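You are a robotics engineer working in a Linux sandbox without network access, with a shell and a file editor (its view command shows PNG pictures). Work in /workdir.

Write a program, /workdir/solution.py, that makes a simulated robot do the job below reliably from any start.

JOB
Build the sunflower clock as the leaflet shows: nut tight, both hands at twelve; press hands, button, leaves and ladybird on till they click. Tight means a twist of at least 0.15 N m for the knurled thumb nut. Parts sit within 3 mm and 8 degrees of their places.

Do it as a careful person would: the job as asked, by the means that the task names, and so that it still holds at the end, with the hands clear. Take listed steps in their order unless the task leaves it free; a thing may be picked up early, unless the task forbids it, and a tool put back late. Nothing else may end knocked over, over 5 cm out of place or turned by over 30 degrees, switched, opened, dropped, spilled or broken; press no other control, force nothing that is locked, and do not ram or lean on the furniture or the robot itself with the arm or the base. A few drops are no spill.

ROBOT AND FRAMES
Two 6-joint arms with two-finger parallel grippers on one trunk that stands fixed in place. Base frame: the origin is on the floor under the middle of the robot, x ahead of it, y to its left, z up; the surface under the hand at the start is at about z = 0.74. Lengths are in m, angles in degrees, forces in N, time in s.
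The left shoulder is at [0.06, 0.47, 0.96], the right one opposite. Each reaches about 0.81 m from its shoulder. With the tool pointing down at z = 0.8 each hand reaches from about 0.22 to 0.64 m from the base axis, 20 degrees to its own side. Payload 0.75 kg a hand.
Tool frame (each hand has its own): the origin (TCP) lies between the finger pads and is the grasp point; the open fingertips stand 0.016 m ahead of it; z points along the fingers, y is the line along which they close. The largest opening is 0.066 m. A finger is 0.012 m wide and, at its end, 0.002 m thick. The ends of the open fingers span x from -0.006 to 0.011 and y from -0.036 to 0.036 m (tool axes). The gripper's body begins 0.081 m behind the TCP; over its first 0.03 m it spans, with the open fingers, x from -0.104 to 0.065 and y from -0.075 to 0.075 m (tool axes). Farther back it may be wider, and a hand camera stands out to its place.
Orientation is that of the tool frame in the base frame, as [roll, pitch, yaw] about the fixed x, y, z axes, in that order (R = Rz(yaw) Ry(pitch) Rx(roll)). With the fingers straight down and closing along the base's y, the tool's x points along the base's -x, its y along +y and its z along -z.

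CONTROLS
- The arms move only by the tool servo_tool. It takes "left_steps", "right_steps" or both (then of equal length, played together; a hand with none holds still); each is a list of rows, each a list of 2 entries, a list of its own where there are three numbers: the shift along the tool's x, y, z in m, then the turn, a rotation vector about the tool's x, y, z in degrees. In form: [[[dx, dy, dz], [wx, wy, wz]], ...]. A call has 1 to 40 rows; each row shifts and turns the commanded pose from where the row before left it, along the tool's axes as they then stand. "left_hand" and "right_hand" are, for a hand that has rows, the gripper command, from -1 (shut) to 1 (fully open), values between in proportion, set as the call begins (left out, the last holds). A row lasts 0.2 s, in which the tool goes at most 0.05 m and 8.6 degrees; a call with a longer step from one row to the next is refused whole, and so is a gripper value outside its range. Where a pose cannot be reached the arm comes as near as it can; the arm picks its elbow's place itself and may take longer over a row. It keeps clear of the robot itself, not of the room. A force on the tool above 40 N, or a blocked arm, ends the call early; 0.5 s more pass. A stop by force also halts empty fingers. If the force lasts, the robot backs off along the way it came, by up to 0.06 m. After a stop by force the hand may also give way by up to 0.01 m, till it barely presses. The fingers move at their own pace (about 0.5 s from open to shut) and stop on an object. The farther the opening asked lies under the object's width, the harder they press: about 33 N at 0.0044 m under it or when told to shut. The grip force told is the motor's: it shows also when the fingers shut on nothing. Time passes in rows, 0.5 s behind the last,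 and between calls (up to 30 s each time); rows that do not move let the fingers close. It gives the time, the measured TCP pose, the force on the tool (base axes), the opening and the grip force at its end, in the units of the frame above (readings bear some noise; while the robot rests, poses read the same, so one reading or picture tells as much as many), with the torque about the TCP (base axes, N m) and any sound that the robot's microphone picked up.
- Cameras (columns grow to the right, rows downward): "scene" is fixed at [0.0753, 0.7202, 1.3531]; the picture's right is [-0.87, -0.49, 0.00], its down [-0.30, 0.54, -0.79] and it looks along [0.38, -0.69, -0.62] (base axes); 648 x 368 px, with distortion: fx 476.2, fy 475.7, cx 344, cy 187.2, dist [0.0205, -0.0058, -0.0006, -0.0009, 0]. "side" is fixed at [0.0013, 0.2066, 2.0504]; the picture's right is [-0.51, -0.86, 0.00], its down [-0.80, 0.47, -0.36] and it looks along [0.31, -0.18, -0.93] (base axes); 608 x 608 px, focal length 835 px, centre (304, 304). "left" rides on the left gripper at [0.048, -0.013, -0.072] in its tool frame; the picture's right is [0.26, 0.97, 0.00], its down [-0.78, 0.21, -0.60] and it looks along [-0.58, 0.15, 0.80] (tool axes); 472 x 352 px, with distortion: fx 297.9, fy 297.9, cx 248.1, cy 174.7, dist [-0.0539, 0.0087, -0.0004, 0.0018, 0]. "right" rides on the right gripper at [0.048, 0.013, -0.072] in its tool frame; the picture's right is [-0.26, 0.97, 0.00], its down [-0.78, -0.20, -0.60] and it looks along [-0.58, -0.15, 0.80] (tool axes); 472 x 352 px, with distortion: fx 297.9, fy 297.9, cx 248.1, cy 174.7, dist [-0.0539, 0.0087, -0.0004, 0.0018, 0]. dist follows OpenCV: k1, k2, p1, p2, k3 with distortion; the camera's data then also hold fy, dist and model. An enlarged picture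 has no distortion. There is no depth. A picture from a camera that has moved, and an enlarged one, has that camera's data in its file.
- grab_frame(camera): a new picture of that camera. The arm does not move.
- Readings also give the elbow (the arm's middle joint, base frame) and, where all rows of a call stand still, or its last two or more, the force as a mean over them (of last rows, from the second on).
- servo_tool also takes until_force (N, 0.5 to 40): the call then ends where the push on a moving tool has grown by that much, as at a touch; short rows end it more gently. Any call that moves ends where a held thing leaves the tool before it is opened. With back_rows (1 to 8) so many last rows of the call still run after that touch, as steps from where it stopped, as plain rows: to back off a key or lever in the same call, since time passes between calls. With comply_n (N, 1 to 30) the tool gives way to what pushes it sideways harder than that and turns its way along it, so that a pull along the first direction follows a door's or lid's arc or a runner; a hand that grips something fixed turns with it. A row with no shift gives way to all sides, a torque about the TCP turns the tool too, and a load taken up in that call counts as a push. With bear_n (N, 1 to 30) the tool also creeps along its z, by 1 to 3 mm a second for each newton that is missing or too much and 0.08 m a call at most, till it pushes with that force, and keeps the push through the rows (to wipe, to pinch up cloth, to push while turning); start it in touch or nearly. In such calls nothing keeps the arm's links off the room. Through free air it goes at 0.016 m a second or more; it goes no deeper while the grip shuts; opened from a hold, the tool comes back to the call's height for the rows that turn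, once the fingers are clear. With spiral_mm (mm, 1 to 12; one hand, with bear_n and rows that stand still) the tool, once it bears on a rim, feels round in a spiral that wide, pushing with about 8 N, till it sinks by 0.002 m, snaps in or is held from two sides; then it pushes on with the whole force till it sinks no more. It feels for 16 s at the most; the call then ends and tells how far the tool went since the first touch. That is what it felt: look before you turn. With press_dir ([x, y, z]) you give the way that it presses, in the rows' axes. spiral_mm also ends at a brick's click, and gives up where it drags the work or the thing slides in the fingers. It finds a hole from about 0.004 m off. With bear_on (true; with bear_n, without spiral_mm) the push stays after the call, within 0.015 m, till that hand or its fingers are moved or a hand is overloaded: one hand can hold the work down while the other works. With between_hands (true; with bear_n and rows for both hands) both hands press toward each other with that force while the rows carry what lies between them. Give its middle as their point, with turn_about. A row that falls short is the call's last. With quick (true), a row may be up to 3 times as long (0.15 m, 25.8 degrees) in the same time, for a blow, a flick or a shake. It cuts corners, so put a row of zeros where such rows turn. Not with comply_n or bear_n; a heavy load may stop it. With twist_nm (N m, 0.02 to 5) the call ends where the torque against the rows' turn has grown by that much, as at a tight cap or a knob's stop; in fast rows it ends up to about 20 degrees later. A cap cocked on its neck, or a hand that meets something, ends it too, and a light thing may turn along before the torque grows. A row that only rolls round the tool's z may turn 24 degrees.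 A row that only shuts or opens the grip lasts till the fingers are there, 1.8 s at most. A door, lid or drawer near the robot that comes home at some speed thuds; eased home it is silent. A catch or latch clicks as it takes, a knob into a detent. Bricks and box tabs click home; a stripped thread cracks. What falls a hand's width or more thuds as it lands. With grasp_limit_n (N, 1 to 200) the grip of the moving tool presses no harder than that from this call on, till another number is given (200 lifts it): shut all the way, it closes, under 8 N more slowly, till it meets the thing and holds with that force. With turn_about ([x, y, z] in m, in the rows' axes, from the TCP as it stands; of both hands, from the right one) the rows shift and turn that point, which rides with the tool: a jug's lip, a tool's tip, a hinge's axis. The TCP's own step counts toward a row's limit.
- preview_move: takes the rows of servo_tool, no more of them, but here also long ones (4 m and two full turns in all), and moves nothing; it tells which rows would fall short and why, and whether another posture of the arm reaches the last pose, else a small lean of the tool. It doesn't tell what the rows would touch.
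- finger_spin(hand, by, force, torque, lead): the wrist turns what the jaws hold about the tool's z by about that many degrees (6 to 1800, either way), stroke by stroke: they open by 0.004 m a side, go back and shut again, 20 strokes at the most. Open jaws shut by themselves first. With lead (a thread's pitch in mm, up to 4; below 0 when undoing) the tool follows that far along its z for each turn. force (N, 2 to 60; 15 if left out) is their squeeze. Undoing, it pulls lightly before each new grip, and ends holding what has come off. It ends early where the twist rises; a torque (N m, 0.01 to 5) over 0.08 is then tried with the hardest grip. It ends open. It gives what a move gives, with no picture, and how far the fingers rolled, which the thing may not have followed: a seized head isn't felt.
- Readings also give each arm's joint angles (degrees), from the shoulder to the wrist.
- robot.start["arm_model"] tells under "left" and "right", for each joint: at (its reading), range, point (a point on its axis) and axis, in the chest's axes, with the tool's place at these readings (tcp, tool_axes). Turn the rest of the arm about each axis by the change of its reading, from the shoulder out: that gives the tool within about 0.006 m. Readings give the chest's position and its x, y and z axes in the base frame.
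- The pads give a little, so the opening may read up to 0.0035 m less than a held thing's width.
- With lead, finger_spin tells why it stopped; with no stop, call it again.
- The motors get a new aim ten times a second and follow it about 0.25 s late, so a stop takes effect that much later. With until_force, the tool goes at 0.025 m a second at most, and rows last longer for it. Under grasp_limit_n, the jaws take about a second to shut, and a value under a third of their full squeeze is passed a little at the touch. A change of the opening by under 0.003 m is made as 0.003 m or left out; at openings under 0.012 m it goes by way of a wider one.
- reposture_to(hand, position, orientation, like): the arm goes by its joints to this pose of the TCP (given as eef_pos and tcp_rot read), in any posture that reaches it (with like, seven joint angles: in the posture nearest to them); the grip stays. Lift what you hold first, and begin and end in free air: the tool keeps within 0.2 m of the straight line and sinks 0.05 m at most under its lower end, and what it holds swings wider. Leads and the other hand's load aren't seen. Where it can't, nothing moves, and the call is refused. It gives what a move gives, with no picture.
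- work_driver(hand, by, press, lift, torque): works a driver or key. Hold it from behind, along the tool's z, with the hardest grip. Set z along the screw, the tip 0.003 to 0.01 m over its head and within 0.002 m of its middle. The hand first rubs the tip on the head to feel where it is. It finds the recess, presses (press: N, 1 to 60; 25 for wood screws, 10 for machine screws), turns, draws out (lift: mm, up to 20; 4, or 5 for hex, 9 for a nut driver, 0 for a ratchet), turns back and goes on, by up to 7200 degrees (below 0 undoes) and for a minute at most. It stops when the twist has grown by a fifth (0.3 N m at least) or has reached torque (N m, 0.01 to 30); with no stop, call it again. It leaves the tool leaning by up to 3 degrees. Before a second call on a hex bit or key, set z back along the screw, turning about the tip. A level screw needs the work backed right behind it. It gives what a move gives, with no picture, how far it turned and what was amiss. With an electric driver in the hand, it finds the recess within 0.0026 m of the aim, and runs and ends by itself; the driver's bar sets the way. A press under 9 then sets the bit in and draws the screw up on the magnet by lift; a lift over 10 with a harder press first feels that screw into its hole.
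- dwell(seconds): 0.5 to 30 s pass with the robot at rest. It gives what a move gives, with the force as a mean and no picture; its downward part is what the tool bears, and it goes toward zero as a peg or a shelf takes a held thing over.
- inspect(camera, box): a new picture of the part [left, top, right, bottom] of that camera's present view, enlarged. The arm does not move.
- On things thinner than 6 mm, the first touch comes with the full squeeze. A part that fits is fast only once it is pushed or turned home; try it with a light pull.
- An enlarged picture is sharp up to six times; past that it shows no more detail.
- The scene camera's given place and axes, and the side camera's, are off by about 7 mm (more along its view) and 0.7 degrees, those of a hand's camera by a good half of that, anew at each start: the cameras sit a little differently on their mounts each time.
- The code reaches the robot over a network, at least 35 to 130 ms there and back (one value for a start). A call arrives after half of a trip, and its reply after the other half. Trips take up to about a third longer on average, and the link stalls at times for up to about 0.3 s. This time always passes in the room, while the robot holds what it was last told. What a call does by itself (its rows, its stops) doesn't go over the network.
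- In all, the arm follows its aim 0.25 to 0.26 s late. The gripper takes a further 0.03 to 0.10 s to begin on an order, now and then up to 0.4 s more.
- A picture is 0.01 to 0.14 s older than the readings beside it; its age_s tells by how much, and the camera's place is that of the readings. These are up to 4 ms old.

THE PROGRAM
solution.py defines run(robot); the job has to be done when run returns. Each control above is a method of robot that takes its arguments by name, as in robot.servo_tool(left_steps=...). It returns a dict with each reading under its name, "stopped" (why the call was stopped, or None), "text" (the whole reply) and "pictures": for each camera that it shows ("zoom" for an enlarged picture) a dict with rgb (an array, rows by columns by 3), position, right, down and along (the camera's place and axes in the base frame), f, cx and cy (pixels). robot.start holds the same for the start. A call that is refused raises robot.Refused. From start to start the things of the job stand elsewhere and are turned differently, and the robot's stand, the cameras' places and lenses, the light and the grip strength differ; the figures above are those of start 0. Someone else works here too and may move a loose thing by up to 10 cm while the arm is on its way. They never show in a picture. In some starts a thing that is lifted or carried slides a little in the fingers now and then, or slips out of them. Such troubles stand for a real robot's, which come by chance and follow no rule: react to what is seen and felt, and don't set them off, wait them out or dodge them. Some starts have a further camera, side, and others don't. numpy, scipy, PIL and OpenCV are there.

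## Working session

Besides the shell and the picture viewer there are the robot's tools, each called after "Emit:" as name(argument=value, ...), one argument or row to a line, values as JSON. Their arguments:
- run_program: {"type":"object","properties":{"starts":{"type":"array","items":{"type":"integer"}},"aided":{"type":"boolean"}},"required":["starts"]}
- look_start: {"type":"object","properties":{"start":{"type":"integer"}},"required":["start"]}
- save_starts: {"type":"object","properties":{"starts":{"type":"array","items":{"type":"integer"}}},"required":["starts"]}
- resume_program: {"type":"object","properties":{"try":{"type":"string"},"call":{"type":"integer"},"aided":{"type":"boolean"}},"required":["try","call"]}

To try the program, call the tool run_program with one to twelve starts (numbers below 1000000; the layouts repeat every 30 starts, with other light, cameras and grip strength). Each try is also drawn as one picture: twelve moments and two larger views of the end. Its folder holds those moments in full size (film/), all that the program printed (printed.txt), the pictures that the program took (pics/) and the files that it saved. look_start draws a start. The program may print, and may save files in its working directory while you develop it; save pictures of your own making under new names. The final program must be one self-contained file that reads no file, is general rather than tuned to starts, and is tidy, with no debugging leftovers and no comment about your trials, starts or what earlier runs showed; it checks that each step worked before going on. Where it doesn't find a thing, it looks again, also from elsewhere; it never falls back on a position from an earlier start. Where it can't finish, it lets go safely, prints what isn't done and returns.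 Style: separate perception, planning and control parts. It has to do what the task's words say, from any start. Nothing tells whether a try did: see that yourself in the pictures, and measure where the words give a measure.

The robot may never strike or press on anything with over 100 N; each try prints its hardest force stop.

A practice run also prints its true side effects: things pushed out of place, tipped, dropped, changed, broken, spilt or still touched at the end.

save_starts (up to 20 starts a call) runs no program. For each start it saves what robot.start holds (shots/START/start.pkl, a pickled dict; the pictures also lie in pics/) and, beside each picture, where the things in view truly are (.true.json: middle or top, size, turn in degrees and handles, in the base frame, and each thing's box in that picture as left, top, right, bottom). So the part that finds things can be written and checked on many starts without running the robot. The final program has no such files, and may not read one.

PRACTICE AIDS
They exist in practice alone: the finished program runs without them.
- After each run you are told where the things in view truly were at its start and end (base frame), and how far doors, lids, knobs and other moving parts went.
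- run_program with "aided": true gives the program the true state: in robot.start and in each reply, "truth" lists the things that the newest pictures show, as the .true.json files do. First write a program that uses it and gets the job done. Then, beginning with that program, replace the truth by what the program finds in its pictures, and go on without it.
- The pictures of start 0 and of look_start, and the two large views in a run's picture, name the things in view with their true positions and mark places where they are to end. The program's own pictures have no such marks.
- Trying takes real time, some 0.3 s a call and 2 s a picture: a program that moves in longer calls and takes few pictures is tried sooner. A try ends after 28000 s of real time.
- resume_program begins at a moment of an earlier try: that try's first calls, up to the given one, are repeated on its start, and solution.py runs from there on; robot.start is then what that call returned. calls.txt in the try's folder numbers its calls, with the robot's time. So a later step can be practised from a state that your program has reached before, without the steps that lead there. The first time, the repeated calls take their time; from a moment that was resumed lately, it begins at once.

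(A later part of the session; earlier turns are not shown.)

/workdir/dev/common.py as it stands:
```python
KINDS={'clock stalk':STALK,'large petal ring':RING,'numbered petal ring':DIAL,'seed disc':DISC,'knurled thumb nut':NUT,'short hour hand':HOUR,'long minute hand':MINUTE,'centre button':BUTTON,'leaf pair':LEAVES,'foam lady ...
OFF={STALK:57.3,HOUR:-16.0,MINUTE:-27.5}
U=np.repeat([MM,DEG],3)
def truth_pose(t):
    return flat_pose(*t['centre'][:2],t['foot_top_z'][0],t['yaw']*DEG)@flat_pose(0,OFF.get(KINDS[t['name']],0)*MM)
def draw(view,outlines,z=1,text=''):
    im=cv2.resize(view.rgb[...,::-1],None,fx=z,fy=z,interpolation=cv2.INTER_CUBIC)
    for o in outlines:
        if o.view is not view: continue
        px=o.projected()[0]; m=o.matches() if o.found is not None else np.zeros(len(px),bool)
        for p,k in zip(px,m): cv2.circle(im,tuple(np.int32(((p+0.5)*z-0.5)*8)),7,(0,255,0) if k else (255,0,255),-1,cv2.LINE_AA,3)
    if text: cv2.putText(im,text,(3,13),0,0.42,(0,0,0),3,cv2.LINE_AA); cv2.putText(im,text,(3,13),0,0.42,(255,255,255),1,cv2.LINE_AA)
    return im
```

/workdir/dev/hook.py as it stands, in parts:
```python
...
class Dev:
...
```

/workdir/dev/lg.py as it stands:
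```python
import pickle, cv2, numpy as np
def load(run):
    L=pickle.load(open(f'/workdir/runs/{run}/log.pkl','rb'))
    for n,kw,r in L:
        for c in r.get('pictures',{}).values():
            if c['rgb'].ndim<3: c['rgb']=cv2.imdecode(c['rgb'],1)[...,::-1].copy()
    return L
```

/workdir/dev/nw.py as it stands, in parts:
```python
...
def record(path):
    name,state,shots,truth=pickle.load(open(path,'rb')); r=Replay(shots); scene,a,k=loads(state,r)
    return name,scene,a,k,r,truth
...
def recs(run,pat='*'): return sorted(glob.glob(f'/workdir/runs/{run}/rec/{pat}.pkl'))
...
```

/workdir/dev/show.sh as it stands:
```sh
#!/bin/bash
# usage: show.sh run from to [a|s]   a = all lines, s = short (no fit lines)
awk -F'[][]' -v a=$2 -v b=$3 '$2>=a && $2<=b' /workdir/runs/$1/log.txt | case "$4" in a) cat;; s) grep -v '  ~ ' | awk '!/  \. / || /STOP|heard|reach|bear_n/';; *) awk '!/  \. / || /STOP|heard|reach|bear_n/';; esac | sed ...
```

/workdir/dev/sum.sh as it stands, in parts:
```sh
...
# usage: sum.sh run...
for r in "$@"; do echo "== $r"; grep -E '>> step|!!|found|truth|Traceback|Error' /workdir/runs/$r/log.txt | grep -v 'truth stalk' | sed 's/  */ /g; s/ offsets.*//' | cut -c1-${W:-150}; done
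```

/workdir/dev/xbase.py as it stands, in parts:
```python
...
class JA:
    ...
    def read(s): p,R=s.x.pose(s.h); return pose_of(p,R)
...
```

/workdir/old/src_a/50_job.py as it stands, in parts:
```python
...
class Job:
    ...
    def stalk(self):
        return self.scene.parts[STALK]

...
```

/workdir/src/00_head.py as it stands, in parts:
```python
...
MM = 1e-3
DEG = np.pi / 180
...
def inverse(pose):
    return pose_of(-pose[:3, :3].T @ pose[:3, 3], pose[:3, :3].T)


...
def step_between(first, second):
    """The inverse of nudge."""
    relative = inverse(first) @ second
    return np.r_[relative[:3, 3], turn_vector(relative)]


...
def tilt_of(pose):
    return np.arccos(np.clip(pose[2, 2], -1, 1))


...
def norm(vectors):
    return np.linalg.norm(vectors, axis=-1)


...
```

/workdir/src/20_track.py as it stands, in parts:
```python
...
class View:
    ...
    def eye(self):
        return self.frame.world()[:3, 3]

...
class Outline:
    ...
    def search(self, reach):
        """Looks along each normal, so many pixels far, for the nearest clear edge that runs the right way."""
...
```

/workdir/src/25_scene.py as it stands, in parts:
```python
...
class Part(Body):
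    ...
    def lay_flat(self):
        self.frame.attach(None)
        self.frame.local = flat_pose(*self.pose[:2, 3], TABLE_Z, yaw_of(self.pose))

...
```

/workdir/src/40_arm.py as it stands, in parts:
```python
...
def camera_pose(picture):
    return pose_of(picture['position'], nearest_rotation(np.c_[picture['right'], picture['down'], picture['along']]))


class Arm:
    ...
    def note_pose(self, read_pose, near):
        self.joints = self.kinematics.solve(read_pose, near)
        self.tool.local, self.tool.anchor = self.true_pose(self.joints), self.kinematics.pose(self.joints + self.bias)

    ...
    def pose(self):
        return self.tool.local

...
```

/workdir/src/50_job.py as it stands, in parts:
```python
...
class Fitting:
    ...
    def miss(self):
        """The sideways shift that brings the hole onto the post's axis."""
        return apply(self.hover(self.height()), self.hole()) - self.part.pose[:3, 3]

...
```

View /workdir/tmp/a.png

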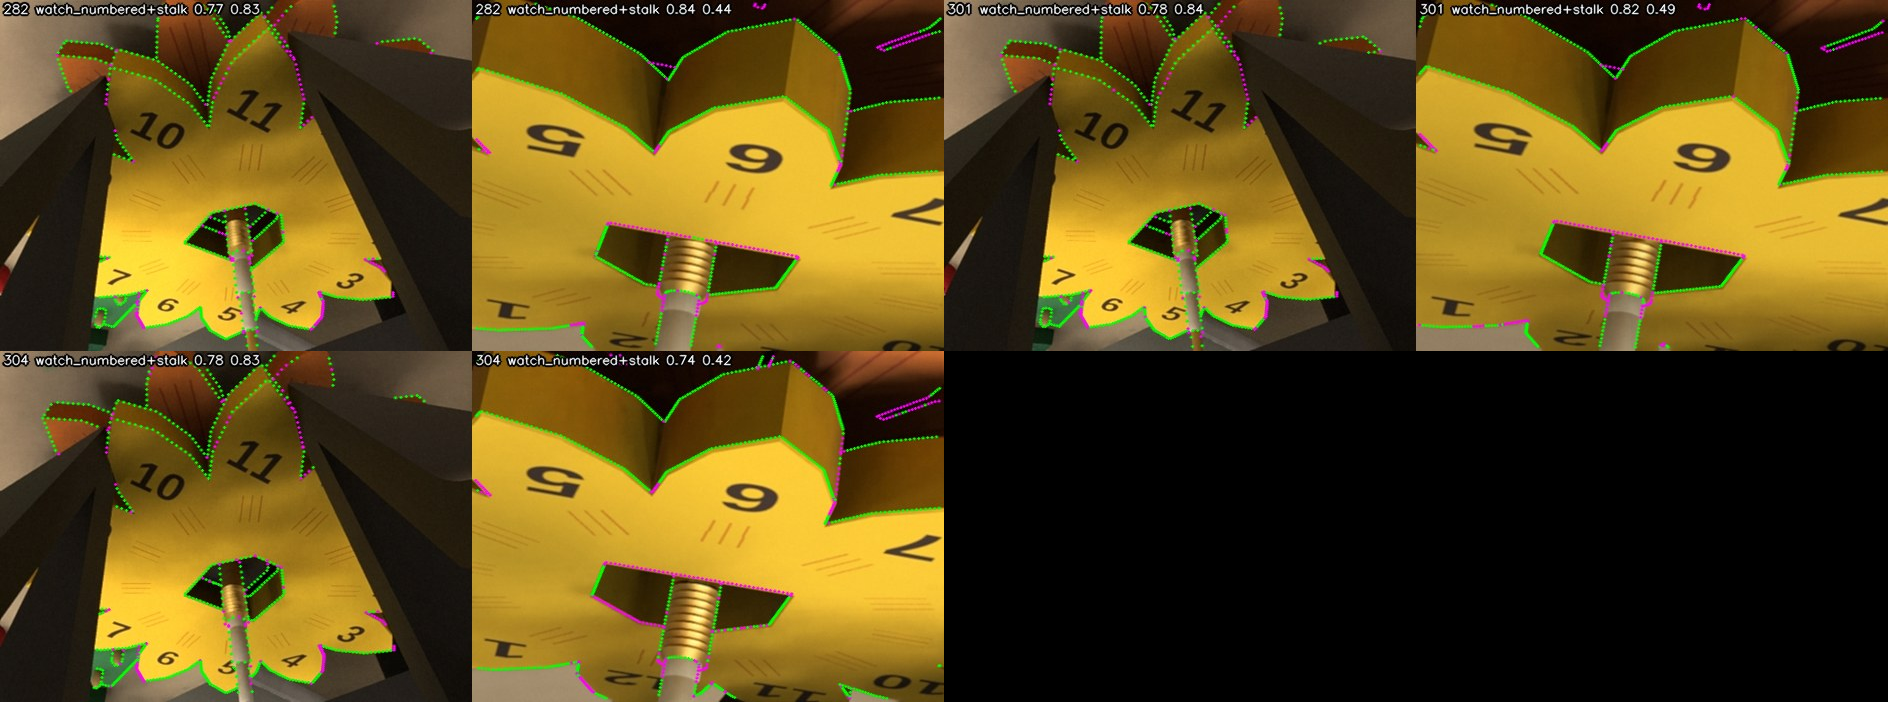

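```bash
cd /workdir; cat > tmp/c1.py <<'EOF'
exec(open('/workdir/dev/nw.py').read())
Dev.log=open('/dev/null','w')
run=sys.argv[1]
for f in recs(run,'*watch*'):
    n=int(os.path.basename(f)[:4])
    if not int(sys.argv[2])<=n<=int(sys.argv[3]): continue
    name,sc,a,k,r,truth=record(f); arms,part=a[:2]; arm=arms[0]
    rel=lambda:(inverse(sc.stalk.pose)@part.pose)[:3,3]/MM
    r0=rel(); j0=arm.joints.copy(); s0=sc.stalk.pose.copy(); h0=part.frame.local.copy(); 
    arm.note_pose(camera_pose(r.shots[0])@inverse(arm.told_camera),arm.joints); r1=rel(); t0=arm.pose.copy()
    t1=tilt_of(sc.stalk.pose)/DEG; sc.stalk.lay_flat(); r2=rel()
    getattr(sc,name)(*a,**k)
    print(n,r0.round(1),'creep',r1.round(1),np.degrees(arm.joints-j0).round(2),'flat',r2.round(1),f'{t1:.2f}','fit',rel().round(1),'stalk',(step_between(s0,sc.stalk.pose)/U).round(1),'held',(step_between(h0,part.frame.local)/U).round(1))
EOF
python3 tmp/c1.py 029_start5 245 304 | sed 's/  */ /g'
```

```text
245 [-0.8 -1.1 49.2] creep [-0.7 0.7 49.3] [-0.17 -0.3 0.6 0.07 -0.32 -0.2 ] flat [-0.8 0.9 49.2] 0.16 fit [-0.7 0. 48.9] stalk [ 0.2 0.3 -0. 0.2 0.1 -0.2] held [ 0.1 0.1 -0.1 0.1 -0.1 0. ]
249 [-0.6 -0.9 45.3] creep [-0.8 1.2 45.3] [-0.21 -0.28 0.56 0.07 -0.3 -0.25] flat [-0.9 1.2 45.3] 0.11 fit [-0.9 1.3 45.6] stalk [ 0.1 0.3 -0. 0. -0. -0.1] held [-0. -0. -0. 0. -0. 0.]
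255 [-1.1 -0.7 47.2] creep [-1.2 1.5 47.2] [-0.18 -0.28 0.54 0.02 -0.21 -0.17] flat [-1.2 1.4 47.2] 0.13 fit [-0.8 1.4 46.9] stalk [-0. 0.2 0. 0. 0. 0.1] held [ 0. -0. -0. 0. 0. 0.]
259 [-1. -1. 48.] creep [-1.2 1.4 47.8] [-0.22 -0.3 0.65 0.07 -0.35 -0.24] flat [-1.2 1.2 47.8] 0.15 fit [-1.3 1.3 48.1] stalk [ 0. -0.1 0. -0. -0. 0. ] held [-0. 0. -0. 0. 0. 0.]
265 [-0.8 -0.7 46.2] creep [-0.6 1.8 46.3] [-0.22 -0.38 0.75 0.11 -0.36 -0.27] flat [-0.6 1.7 46.2] 0.13 fit [-0.7 1.7 46.1] stalk [ 0. 0.1 -0. 0. 0. 0. ] held [-0. -0.1 -0.1 -0. 0. -0. ]
268 [ 0.2 2.6 42.7] creep [ 0.2 4.5 42.8] [-0.17 -0.31 0.59 0.03 -0.28 -0.14] flat [ 0.2 4.4 42.7] 0.15 fit [ 0.4 4.7 42.8] stalk [-0. -0. -0. -0. 0. -0.] held [ 0. -0. 0.1 -0.1 -0.1 0. ]
276 [-0.3 -0.5 48.4] creep [-0.2 1.4 48.6] [-0.18 -0.31 0.58 0.1 -0.26 -0.23] flat [-0.2 1.3 48.6] 0.14 fit [-0.4 1.3 49.1] stalk [ 0.1 0.1 -0. 0. -0. -0. ] held [ 0.1 -0.1 0.7 -0.6 -0.5 -0. ]
281 [-0.9 -0.6 47.2] creep [-0.8 1.3 47.6] [-0.16 -0.32 0.54 0.06 -0.2 -0.16] flat [-0.8 1.1 47.6] 0.18 fit [-0.6 1.4 47.5] stalk [-0. -0. 0. -0. 0. 0.] held [-0. -0. -0. 0. -0. 0.]
288 [-0.8 -0.4 46.7] creep [-0.7 1.4 46.7] [-0.19 -0.27 0.55 0.12 -0.28 -0.23] flat [-0.7 1.3 46.6] 0.17 fit [-0.8 1.3 47. ] stalk [ 0. -0.1 -0. -0. 0. 0. ] held [ 0. 0. -0. 0. 0. 0.]
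293 [-1.1 -0.9 46.1] creep [-1.1 1.2 46.2] [-0.19 -0.3 0.59 0.08 -0.27 -0.21] flat [-1.1 1.1 46.1] 0.14 fit [-1. 1.3 46. ] stalk [ 0. -0.1 0. -0. -0. -0. ] held [ 0. 0. -0. 0. -0. 0.]
300 [-0.5 -1. 47.2] creep [-0.4 1. 47.3] [-0.18 -0.3 0.58 0.11 -0.26 -0.21] flat [-0.4 0.9 47.3] 0.12 fit [-0.6 0.8 47.1] stalk [ 0.1 0.1 0. 0. -0. 0. ] held [-0.1 -0. -0. -0. 0.1 -0.1]
303 [ 0.7 0.9 42. ] creep [ 0.7 2.8 41.9] [-0.18 -0.22 0.46 0.06 -0.2 -0.17] flat [ 0.6 2.7 41.9] 0.13 fit [ 1.1 2.7 42.7] stalk [-0.1 0.1 -0. 0. 0. 0. ] held [ 0.1 -0.1 0.5 -0.5 -0.4 0. ]
```

```bash
cd /workdir; cat > tmp/c2.py <<'EOF'
exec(open('/workdir/dev/nw.py').read())
Dev.log=open('/dev/null','w')
for run in sys.argv[1:]:
    D={'left':[],'right':[]}
    for f in recs(run,'*sight*'):
        name,sc,a,k,r,truth=record(f); arm=a[0]
        d=step_between(arm.kinematics.pose(arm.joints),camera_pose(r.shots[0])@inverse(arm.told_camera))/U
        if norm(d)>1e-3: D[arm.side].append(d)
    for s,d in D.items():
        arm=sc.arms[s=='right']
        print(run,s,len(d),np.median(d,0).round(2),(np.percentile(d,84,0)-np.percentile(d,16,0)).round(2)/2, (arm.told_camera[:3,3]/MM).round(1))
EOF
python3 tmp/c2.py 029_start{5,9,2,26,3} | sed 's/  */ /g'
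```

```text
029_start5 left 22 [ 0.16 0.2 -0.02 -0.04 0.02 0.04] [0.24 0.29 0.2 0.04 0.04 0.04] [ 48. -13. -73.]
029_start5 right 8 [ 0.31 -0.28 0.01 0.01 -0.02 0.01] [0.61 0.29 0.2 0.03 0.01 0.02] [ 47.7 11.9 -72.5]
029_start9 left 42 [ 0.01 -0.02 -0.22 0.07 -0.01 -0.04] [0.28 0.19 0.22 0.06 0.05 0.04] [ 48.2 -12.8 -72.6]
029_start9 right 35 [ 0.75 -0.18 0.14 0.12 -0.03 -0.03] [0.76 0.73 0.2 0.05 0.06 0.04] [ 47.5 12.7 -72.6]
029_start2 left 74 [-0.28 -0.13 0.16 -0.02 0.09 0.02] [0.27 0.19 0.18 0.07 0.07 0.03] [ 48.7 -12.7 -73.1]
029_start2 right 35 [-0.49 -0.98 -0.01 0.11 0.04 0.04] [0.65 0.9 0.24 0.08 0.07 0.04] [ 49.9 14. -71.4]
029_start26 left 67 [ 0.15 -0.07 0.11 0. -0.05 0.01] [0.21 0.15 0.24 0.07 0.1 0.04] [ 47.9 -12.6 -73.1]
029_start26 right 85 [ 0.33 0.14 -0.06 -0.02 -0.01 0. ] [0.78 0.93 0.28 0.09 0.09 0.04] [ 47.6 12. -72.5]
029_start3 left 58 [ 0.02 -0.08 0.12 -0.05 -0.07 0.06] [0.23 0.22 0.21 0.04 0.05 0.04] [ 48.1 -12.7 -73. ]
029_start3 right 57 [ 0.11 1.1 -0.15 -0.05 0.02 0.02] [0.77 0.74 0.22 0.04 0.05 0.04] [ 48.9 12.1 -72.3]
```

```bash
cd /workdir; cat > tmp/c3.py <<'EOF'
exec(open('/workdir/dev/nw.py').read())
Dev.log=open('/dev/null','w')
for run in sys.argv[1:]:
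    D={'left':[],'right':[]}
    for f in recs(run,'*sight*')+recs(run,'*spot*')+recs(run,'*watch*'):
        name,sc,a,k,r,truth=record(f); arm=a[0][0] if name=='watch' else a[0]
        P=arm.kinematics.pose(arm.joints); Q=camera_pose(r.shots[0])@inverse(arm.told_camera)
        if norm(step_between(P,Q)/U)>1e-3: D[arm.side].append((P[:3,:3],(Q-P)[:3,3]/MM,P[:3,:3]@step_between(P,Q)[3:]/DEG))
    for s,d in D.items():
        A=np.vstack([np.c_[np.eye(3),x[0]] for x in d]); out=[]
        for k in (1,2):
            b=np.concatenate([x[k] for x in d])
            v=least_squares(lambda v:np.r_[A@v-b,v*0.1],np.zeros(6),loss='soft_l1',f_scale=0.2).x; r=(A@v-b).reshape(-1,3)
            out+=[v.round(2),'res',np.percentile(norm(r),[50,90,99]).round(2)]
        print(run,s,len(d),*out)
EOF
python3 tmp/c3.py 029_start{5,9,2,26,3} | sed 's/  */ /g'; grep -h 'inspect' runs/029_start5/calls.txt | head -2 | cut -c1-300
```

```text
029_start5 left 70 [ 0.3 -0. 0.64 0.33 0.19 0.67] res [0.3 0.67 1.49] [-0.02 0.02 -0.06 -0.03 0.01 -0.03] res [0.07 0.15 0.22]
029_start5 right 100 [ 0.63 -1.03 0.57 0.48 0.91 0.57] res [0.3 0.69 2.15] [-0.03 0.02 -0.06 0.02 -0.05 -0.05] res [0.05 0.11 0.27]
029_start9 left 76 [ 0.08 0.33 0.51 0.04 -0.14 0.33] res [0.3 0.63 1.41] [ 0.05 0.02 0.01 0.07 -0.05 -0.03] res [0.07 0.12 0.23]
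029_start9 right 192 [ 0.92 0.18 0.21 0.78 -0.01 0.28] res [0.27 0.58 2.17] [ 0.05 0.02 -0. 0.12 -0.01 -0.04] res [0.06 0.13 0.31]
029_start2 left 124 [-0.22 0.11 0.67 -0.27 -0.12 0.84] res [0.28 0.69 1.92] [ 0.05 -0.05 0.05 0. 0.1 0.06] res [0.06 0.12 0.25]
029_start2 right 112 [-0.3 1.12 0.15 -0.17 -0.9 0.06] res [0.28 1.2 2.2 ] [ 0.04 -0.05 0.07 0.07 0.07 0.11] res [0.06 0.12 0.3 ]
029_start26 left 113 [ 0.13 0.05 0.54 0.24 -0.16 0.64] res [0.3 0.8 1.73] [-0.04 0.08 0. -0.03 -0.08 0.03] res [0.07 0.17 0.26]
029_start26 right 223 [ 0.75 -0.72 -0.15 0.6 0.76 -0.21] res [0.31 0.96 2.57] [-0.06 0.09 0.01 -0.03 -0.05 0.02] res [0.06 0.14 0.27]
029_start3 left 93 [ 0.06 -0.18 0.28 0.15 -0.11 0.38] res [0.29 0.51 2.64] [-0.01 0.02 0.09 -0.05 -0.06 0.14] res [0.06 0.13 0.28]
029_start3 right 154 [-0.53 -0.8 0.43 -0.6 0.76 0.27] res [0.29 0.6 2.14] [-0.03 0.03 0.12 -0.04 0.01 0.13] res [0.05 0.1 0.28]
2 1.1 s inspect
4 2.4 s inspect
```

```bash
cd /workdir; grep -nE '>> (step|take|let_go|survey|inspect)|!!|found|truth|FAILED|  nut |STOP' runs/029_start9/log.txt | sed 's/  */ /g; s/corr.*//; s/offsets.*//; s/{.*} t [0-9.]* F/F/' | cut -d: -f2- | awk '/step thumb/{n++} n>=2' | cut -c1-150 | head -64
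```

```text
[522] >> step thumb nut
[522] >> take stalk left tilt 42 cost 0.0 
[534] ? FAILED sight_stalk 0.17 tries 3
[542] nut [-0.1 -0. 60.8] tool [ 1.4 3.2 -8.1 -0.4 -0.6 -0. ]
[551] nut [-0.3 0. 60.9] tool [ 1.2 -0.1 0.3 0.2 -1.2 0. ]
[557] nut [-0.3 0. 60.4] tool [-0.2 -0.3 -1.5 0.2 -1.5 -0. ]
[569] nut [-0.1 -0. 59.7] tool [ 3.9 -1.4 -5.8 0.7 -0.8 0. ]
[573] nut [-0.3 0.1 59.7] tool [ 2.1 0.3 0.3 0.8 0. -0. ]
[581] nut [-0.3 0. 59.1] tool [ 1.1 -0.5 -1. 1.1 -0. -0. ]
[590] nut [-0. -0.1 58.5] tool [ 3.7 -0. -2.1 1. 0.5 -0. ]
[598] nut [-0. -0. 57.9] tool [ 3.3 -1.2 -3. 1.3 -0.2 0. ]
[609] nut [-0.1 -0.1 57.3] tool [ 2.6 -1.5 -1.6 1.4 -0.8 -0. ]
[617] nut [-0.3 0.1 56.7] tool [ 1.7 -0.4 -2.9 0.4 -0.4 -0. ]
[624] nut [-0.4 0. 56.5] tool [ 2.5 -0.3 1.5 0.3 -0.7 -0. ]
[628] . servo_ r 37 F [1.6, 0.9, 1.3] M [-0.17, 0.04, 0.0] gap 0.00 STOP stopped in row 22 (right hand): the held thing left the tool; the commanded p
[632] nut [-0. -0. 56.3] tool [17.3 25.1 -1.3 -0.7 -1.5 -0. ]
[645] nut [-0.4 0.2 56.6] tool [ 0.8 -1. 0.3 0.3 -0.3 -0. ]
[649] . servo_ r 36 F [-1.3, -5.8, 3.2] M [0.07, -0.06, 0.05] gap 17.90 STOP stopped in row 20 (right hand): the torque grew by the amount asked; the 
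[653] nut [-0.3 0.2 56.4] tool [17.4 15.4 1.9 -0.6 -0.3 -0. ]
[658] nut [-0.5 0.1 56.5] tool [-4.8 -0.4 0.6 -0.8 -0. -0. ]
[662] . servo_ r 36 F [1.0, 1.4, 0.4] M [-0.11, 0.0, -0.01] gap 0.00 STOP stopped in row 6 (right hand): the held thing left the tool; the commanded p
[666] nut [-0.4 0.1 56.5] tool [13.2 11.3 -1.1 -0.6 -0.4 0. ]
[671] nut [-0.5 0.1 56.5] tool [ 1.7 0.1 0.2 0.6 0.3 -0. ]
[679] . servo_ r 36 F [0.9, 1.1, 0.1] M [-0.13, 0.04, 0.03] gap 0.00 STOP stopped in row 6 (right hand): the held thing left the tool; the commanded p
[683] nut [-0.4 0.1 56.5] tool [14.1 10.2 -0.3 0.8 0.2 -0. ]
[687] nut [-0.6 0.1 56.5] tool [ 1.5 1. 0.4 0.3 -0.4 0. ]
[695] . servo_ r 36 F [1.9, 2.2, 1.1] M [-0.14, 0.03, -0.01] gap 0.00 STOP stopped in row 7 (right hand): the held thing left the tool; the commanded 
[699] nut [-0.4 0.1 56.5] tool [14.4 9.5 -0.8 0.2 0. -0. ]
[703] nut [-0.5 0.1 56.5] tool [ 1.2 -0.6 -0.7 0.2 0. -0. ]
[708] . servo_ r 36 F [1.2, 1.8, 2.1] M [-0.16, 0.07, 0.04] gap 0.00 STOP stopped in row 11 (right hand): the held thing left the tool; the commanded 
[712] nut [ 0.4 -0. 56.2] tool [18.1 19. 0.4 -0.9 -0.1 -0. ]
[717] nut [-0.1 0. 56.3] tool [-1.3 0.2 0.3 0.1 0.2 -0. ]
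[721] . servo_ r 36 F [1.0, 2.1, 1.7] M [-0.12, 0.02, 0.0] gap 0.00 STOP stopped in row 7 (right hand): the held thing left the tool; the commanded po
[725] nut [-0.4 0.1 56.4] tool [14.8 9.6 -0.2 0.5 0.9 -0. ]
[729] nut [-0.4 0.1 56.4] tool [ 1.8 -0.3 -0.2 0.3 -0.1 -0. ]
[738] . servo_ r 36 F [1.3, 1.1, -0.1] M [-0.13, 0.0, -0.01] gap 0.00 STOP stopped in row 7 (right hand): the held thing left the tool; the commanded 
[742] nut [-0.5 0.1 56.6] tool [13.9 9.7 -1.8 0.1 0.1 -0. ]
[747] nut [-0.5 0.1 56.6] tool [ 1.5 0. -0.7 0.1 -0.8 -0. ]
[751] . servo_ r 36 F [1.3, 2.1, 0.5] M [-0.13, 0.03, -0.03] gap 0.00 STOP stopped in row 7 (right hand): the held thing left the tool; the commanded 
[755] nut [-0.4 0.1 56.6] tool [14.8 9.6 -2.1 -0.1 -0.4 -0. ]
[760] nut [-0.5 0. 56.5] tool [ 1.4 0.4 0. 0.6 -0.6 0. ]
[765] . servo_ r 36 F [0.4, 1.4, 0.7] M [-0.16, 0.03, -0.03] gap 0.00 STOP stopped in row 7 (right hand): the held thing left the tool; the commanded 
[769] nut [-0.4 0.1 56.4] tool [13.6 10.6 -1. 0.1 -0.3 -0. ]
[773] nut [-0.5 0.1 56.6] tool [ 2.2 0.5 -0.2 0.2 -0.1 -0. ]
[778] . servo_ r 36 F [1.3, 2.2, 0.8] M [-0.14, 0.02, 0.01] gap 0.00 STOP stopped in row 7 (right hand): the held thing left the tool; the commanded p
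[782] nut [-0.4 0.1 56.5] tool [13.3 10.7 -0.7 -0.4 -0.4 0. ]
[787] nut [-0.3 0. 56.6] tool [ 2. -1. 0.8 0.6 0.1 0. ]
[791] . servo_ r 36 F [1.1, 2.1, 0.2] M [-0.11, -0.02, 0.03] gap 0.00 STOP stopped in row 7 (right hand): the held thing left the tool; the commanded 
[795] nut [ 0.1 -0.1 56. ] tool [14.4 10.3 -0.1 0.3 0.4 -0. ]
[801] nut [-0.2 0.1 55.8] tool [ 2. 0.7 0.8 0.3 -0.4 0. ]
[805] . servo_ r 36 F [0.8, 2.2, 0.6] M [-0.13, 0.01, -0.03] gap 0.00 STOP stopped in row 6 (right hand): the held thing left the tool; the commanded 
[809] nut [ 0.1 0.1 55.8] tool [13.4 10. -0.1 0.2 -0.1 0. ]
[814] nut [-0.2 0. 55.7] tool [ 2.3 -0.4 0.3 0.1 0.2 0. ]
[819] . servo_ r 36 F [0.7, 1.8, 0.3] M [-0.12, 0.04, -0.03] gap 0.00 STOP stopped in row 6 (right hand): the held thing left the tool; the commanded 
[823] nut [ 0. 0.1 55.9] tool [12.8 10.6 -0.1 -0. 0. -0. ]
[828] nut [-0.1 0. 55.7] tool [ 2.2 0.1 0. 0.4 -0.4 0. ]
[834] . servo_ r 37 F [1.3, 1.7, 0.1] M [-0.15, 0.07, 0.01] gap 0.00 STOP stopped in row 8 (right hand): the held thing left the tool; the commanded p
[838] nut [ 0.1 0.1 55.8] tool [14.7 12.5 1.1 -0. -0.3 -0. ]
[842] nut [-0.2 -0. 55.8] tool [ 1.5 0.3 -0.2 0.3 -0.1 -0. ]
[850] . servo_ r 36 F [1.1, 2.2, 0.6] M [-0.12, 0.05, 0.0] gap 0.00 STOP stopped in row 7 (right hand): the held thing left the tool; the commanded po
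[851] !! setback step the thumb nut does not get tight
[852] truth stalk [303.99 0.01 738. ] -174.00 tilt 4 mine [306.5 6.2 740.28] -174.53
[852] truth thumb nut [ 1.98 -0.19 59. ] 14.0 tilt 4 age 0 mine [-0.16 -0.03 55.75] -44.6 0.4
[852] >> let_go left
```

```bash
cd /workdir; cat > tmp/n1.py <<'EOF'
import re,sys,glob
for run in sys.argv[1:]:
    L=open(f'/workdir/runs/{run}/log.txt').read().split('\n'); out=[]; nut=settled=gap=None
    for l in L:
        if '   nut [' in l: nut=re.findall(r'\[([^\]]*)\]',l)[1:]
        if 'settled' in l: settled=re.findall(r'\[([^\]]*)\]',l)[1]
        if "_hand': -1" in l: gap=re.search(r'gap ([\d.]+)',l)[1]
        if 'twist_nm' in l:
            m=re.search(r'F (\[.*?\]).*M (\[.*?\]) gap ([\d.]+)',l); st=re.search(r'row (\d+).*?: the (\w+)',l)
            out.append(f"z{nut[0].split()[2]} g{float(gap):.1f}>{float(m[3]):.1f} Mz{eval(m[2])[2]}"+(f" STOP{st[1]}{st[2]} F{m[1]} miss[{' '.join(settled.split())}]" if st else ''))
    print(run,len(out),' | '.join(out[-3:] if len(out)<16 else out[7:11]))
EOF
python3 tmp/n1.py 029_start{2,3,9,12,13,22,26} 024_start{0,2,5,9,12,15,19,26}
```

```text
029_start2 9 z57.3 g25.2>25.2 Mz0.01 | z56.5 g25.2>25.2 Mz0.04 | z56.5 g25.2>25.2 Mz-0.16 STOP17torque F[2.1, 5.5, 0.8] miss[0.2 -0.5 -0.]
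029_start3 9 z57. g25.8>25.6 Mz-0.01 | z56.2 g25.6>25.6 Mz0.17 | z55.8 g25.6>25.6 Mz-0.22 STOP10torque F[0.3, 0.3, 0.1] miss[-0.1 -0.1 1.]
029_start9 48 z56.7 g25.7>25.7 Mz0.09 | z56.5 g25.7>0.0 Mz0.0 STOP22held F[1.6, 0.9, 1.3] miss[0.4 0.4 0.8] | z56.6 g25.5>17.9 Mz0.05 STOP20torque F[-1.3, -5.8, 3.2] miss[-0.2 0.5 -0.8] | z56.5 g25.3>0.0 Mz-0.01 STOP6held F[1.0, 1.4, 0.4] miss[0.7 -0.3 -0.7]
029_start12 9 z56.9 g25.5>25.5 Mz-0.01 | z56.5 g25.5>25.5 Mz0.13 | z55.8 g25.5>25.5 Mz-0.13 STOP12torque F[-0.2, 0.0, -0.1] miss[0.2 0.9 -0.5]
029_start13 9 z57. g25.2>25.2 Mz0.05 | z56.6 g25.2>25.2 Mz0.13 | z55.7 g25.2>25.2 Mz-0.19 STOP11torque F[1.8, 1.9, 0.2] miss[-0.7 -0.2 -0.2]
029_start22 9 z57.2 g25.1>25.1 Mz0.02 | z56.6 g25.1>25.1 Mz0.06 | z56.4 g25.4>25.4 Mz-0.14 STOP14torque F[2.7, 3.9, 3.9] miss[-0.8 -0.6 -0.2]
029_start26 9 z57.3 g25.2>25.2 Mz0.04 | z56.5 g25.2>25.2 Mz0.04 | z55.7 g25.2>25.2 Mz-0.26 STOP9torque F[-1.5, -3.6, 0.6] miss[0.5 0.7 0.]
024_start0 9 z57.1 g25.0>25.0 Mz0.05 | z56.4 g25.3>25.0 Mz0.19 | z56.3 g25.0>25.0 Mz-0.22 STOP10torque F[1.9, 2.7, 0.1] miss[0.4 0.6 0.6]
024_start2 9 z57.1 g25.2>25.2 Mz0.01 | z56.6 g25.2>25.2 Mz0.19 | z56.5 g25.2>25.2 Mz-0.12 STOP8torque F[-2.3, -3.3, -0.9] miss[0.3 0.4 1.1]
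024_start5 9 z57.2 g25.0>25.0 Mz0.04 | z56.5 g25.0>25.0 Mz0.14 | z56.2 g25.0>25.0 Mz-0.24 STOP14torque F[-0.7, -0.5, 0.1] miss[0.5 -0.1 -0.9]
024_start9 10 z56.8 g25.3>25.3 Mz0.12 | z56.5 g25.3>0.0 Mz0.01 STOP21held F[0.9, 1.3, 0.8] miss[-0.5 0. 0.4] | z56.2 g26.2>25.5 Mz-0.07 STOP4torque F[1.2, 2.6, 0.5] miss[-0.6 0.8 0.4]
024_start12 9 z57.5 g25.5>25.5 Mz0.01 | z56.8 g25.5>25.5 Mz0.1 | z56.7 g25.5>25.5 Mz-0.08 STOP22torque F[-0.8, 0.6, 0.2] miss[0.7 0.3 0.8]
024_start15 0 
024_start19 9 z57.1 g25.2>25.2 Mz0.04 | z56.4 g25.2>25.2 Mz0.18 | z56.3 g25.2>25.2 Mz-0.14 STOP10torque F[0.6, 0.9, 0.5] miss[0. 0.1 -0.4]
024_start26 9 z57. g25.2>25.2 Mz0.06 | z56.6 g25.2>25.2 Mz0.08 | z55.8 g25.2>25.2 Mz-0.19 STOP11torque F[-1.2, -1.2, 0.3] miss[0.1 -1. 0.2]
```

```bash
cd /workdir; grep -nE '>> (step|take|let_go|survey|inspect|set_down|relay|place)|!!|found|truth|FAILED|out of reach' runs/029_start9/log.txt | sed 's/  */ /g; s/corr.*//; s/offsets.*//; s/{.*} t [0-9.]* F/F/' | cut -d: -f2- | awk -F'[][]' '$2>=852' | cut -c1-130 | head -50;  W=140 dev/show.sh 029_start9 522 540 a | sed 's/ t [0-9.]* / /' | head -24
```

```text
[852] truth stalk [303.99 0.01 738. ] -174.00 tilt 4 mine [306.5 6.2 740.28] -174.53
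[852] truth thumb nut [ 1.98 -0.19 59. ] 14.0 tilt 4 age 0 mine [-0.16 -0.03 55.75] -44.6 0.4
[852] >> let_go left
[854] >> let_go right
[856] >> survey
[922] found stal 0.82/1 hour 0.96/2 minu 0.87/1 butt 0.97/2 leav 0.87/3 lady 0.93/2 
[922] >> step thumb nut
[922] >> place_stalk thumb nut
[922] >> take stalk left tilt 42 cost 0.0 
[938] ? FAILED sight_stalk 0.19 tries 3
[1345] !! setback step the thumb nut does not get tight
[1346] truth stalk [287.02 30.13 737. ] 173.00 tilt 7 mine [295.03 33.89 741.87] 174.30
[1346] truth thumb nut [ 1.12 -0.74 61. ] 49.0 tilt 7 age 0 mine [-0.24 0.06 55.78] -26.1 0.1
[1346] >> let_go left
[1348] >> let_go right
[1350] >> survey
[1409] found stal 0.87/1 hour 0.91/2 minu 0.98/1 butt 0.86/1 leav 0.86/3 lady 0.94/3 
[1409] >> step thumb nut
[1409] >> place_stalk thumb nut
[1409] >> take stalk left tilt 0 cost 4.1
[1423] !! setback take the fingers have missed the stalk
[1424] truth stalk [283.11 31.17 740. ] 167.00 tilt 0 mine [281.35 34.9 740. ] 166.40
[1424] truth thumb nut [ 0.07 0.19 56. ] 49.0 tilt 0 age 0 mine [-0.24 0.06 55.78] -26.1 0.1
[1424] >> let_go left
[1426] >> let_go right
[1428] >> survey
[1487] found stal 0.85/1 hour 0.89/2 minu 0.99/2 butt 0.94/2 leav 0.90/3 lady 0.94/2 
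[1487] >> step thumb nut
[1487] >> place_stalk thumb nut
[1487] >> take stalk left tilt 0 cost 4.1
[1505] !! setback take the fingers have missed the stalk
[1506] truth stalk [283.14 31.4 740. ] 166.00 tilt 0 mine [281.41 34.75 740. ] 165.51
[1506] truth thumb nut [ 0.04 0.42 56. ] 49.0 tilt 0 age 0 mine [-0.24 0.06 55.78] -26.1 0.1
[1506] >> let_go left
[1508] >> let_go right
[1513] truth stalk [283.14 31.4 740. ] 166.00 tilt 0 mine [281.41 34.75 740. ] 165.51
[1513] truth large petal ring [ 0.04 0.42 22. ] 0.0 tilt 0 age 0 mine [ 0. 0. 22.] -0.1 0.0
[1513] truth numbered petal ring [ 0.04 0.42 33. ] 0.0 tilt 0 age 0 mine [ 0.03 0.1 33.12] -0.3 0.1
[1513] truth seed disc [ 0.04 0.42 44. ] -173.0 tilt 0 age 0 mine [-0.05 0.55 43.92] -89.7 0.1
[1513] truth thumb nut [ 0.04 0.42 55. ] 49.0 tilt 0 age 0 mine [-0.24 0.06 55.78] -26.1 0.1
[522] truth stalk [321.89 -3.83 740.] -167.00 tilt 0 mine [321.36 -2.44 739.98] -167.17
[522] truth thumb nut [-0.07 0.19 61.] -119.0 tilt 0 age 0 mine [0.01 -0.04 60.8] -44.2 0.8
[522] >> step thumb nut
[522] >> place_stalk thumb nut
[522] >> take stalk left tilt 42 cost 0.0 
[523] . repost r 0 {'hand': 'right', 'position': [0.32429290664650745, 0.002869764161188726, 0.8592755783896497], 'orientation': [-175.91448
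[524] . servo_ r 21 F [4.1, -0.4, 1.8] M [0.02, -0.14, -0.01] gap 34.50 
[525] . repost l 0 {'hand': 'left', 'position': [0.21205889049868537, 0.20069458998525674, 0.8659420578081317], 'orientation': [-178.1253186
[526] . servo_ l 26 F [1.0, 0.0, 2.6] M [0.08, -0.03, -0.03] gap 65.80 
[527] . servo_ l 2 {'left_hand': 0.45} F [0.5, -0.8, 1.8] [0.45, -0.58, 1.38] M [0.11, 0.01, -0.04] gap 48.50 
[528] ~ sight_stalk 0.80 tries 2
[529] . servo_ l 7 F [-1.1, 1.7, 2.0] M [0.09, -0.04, 0.0] gap 48.50 
[529] settled [0.5 -0.2 0.7] 0.2
[530] ~ sight_stalk 0.74 tries 1
[531] . servo_ l 3 F [-1.8, 2.0, 2.7] M [0.07, -0.01, -0.05] gap 48.50 
[531] settled [-0.2 0.1 -0.6] 0.2
[532] ~ sight_stalk 0.76 tries 1
[533] . servo_ l 2 {'left_hand': -1.0, 'grasp_limit_n': 14} F [-1.7, 1.1, 1.7] [-1.43, 1.79, 2.14] M [0.09, 0.08, -0.07] gap 29.10 
[534] ? FAILED sight_stalk 0.17 tries 3
[535] . repost r 0 {'hand': 'right', 'position': [0.300711602361476, -0.5053877747702517, 1.063487730294547], 'orientation': [-177.101772360
[536] . servo_ r 22 F [0.7, 1.0, 0.6] M [-0.09, 0.08, -0.04] gap 34.50 
[537] . servo_ r 2 {'right_hand': 0.21} F [-0.3, -0.1, 1.9] [0.52, 0.54, 1.45] M [-0.01, 0.08, 0.03] gap 40.50 
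[538] ~ sight_stalk 0.87 tries 2
[539] . servo_ r 6 F [0.1, 0.4, 2.0] M [-0.1, 0.12, -0.03] gap 40.50 
```

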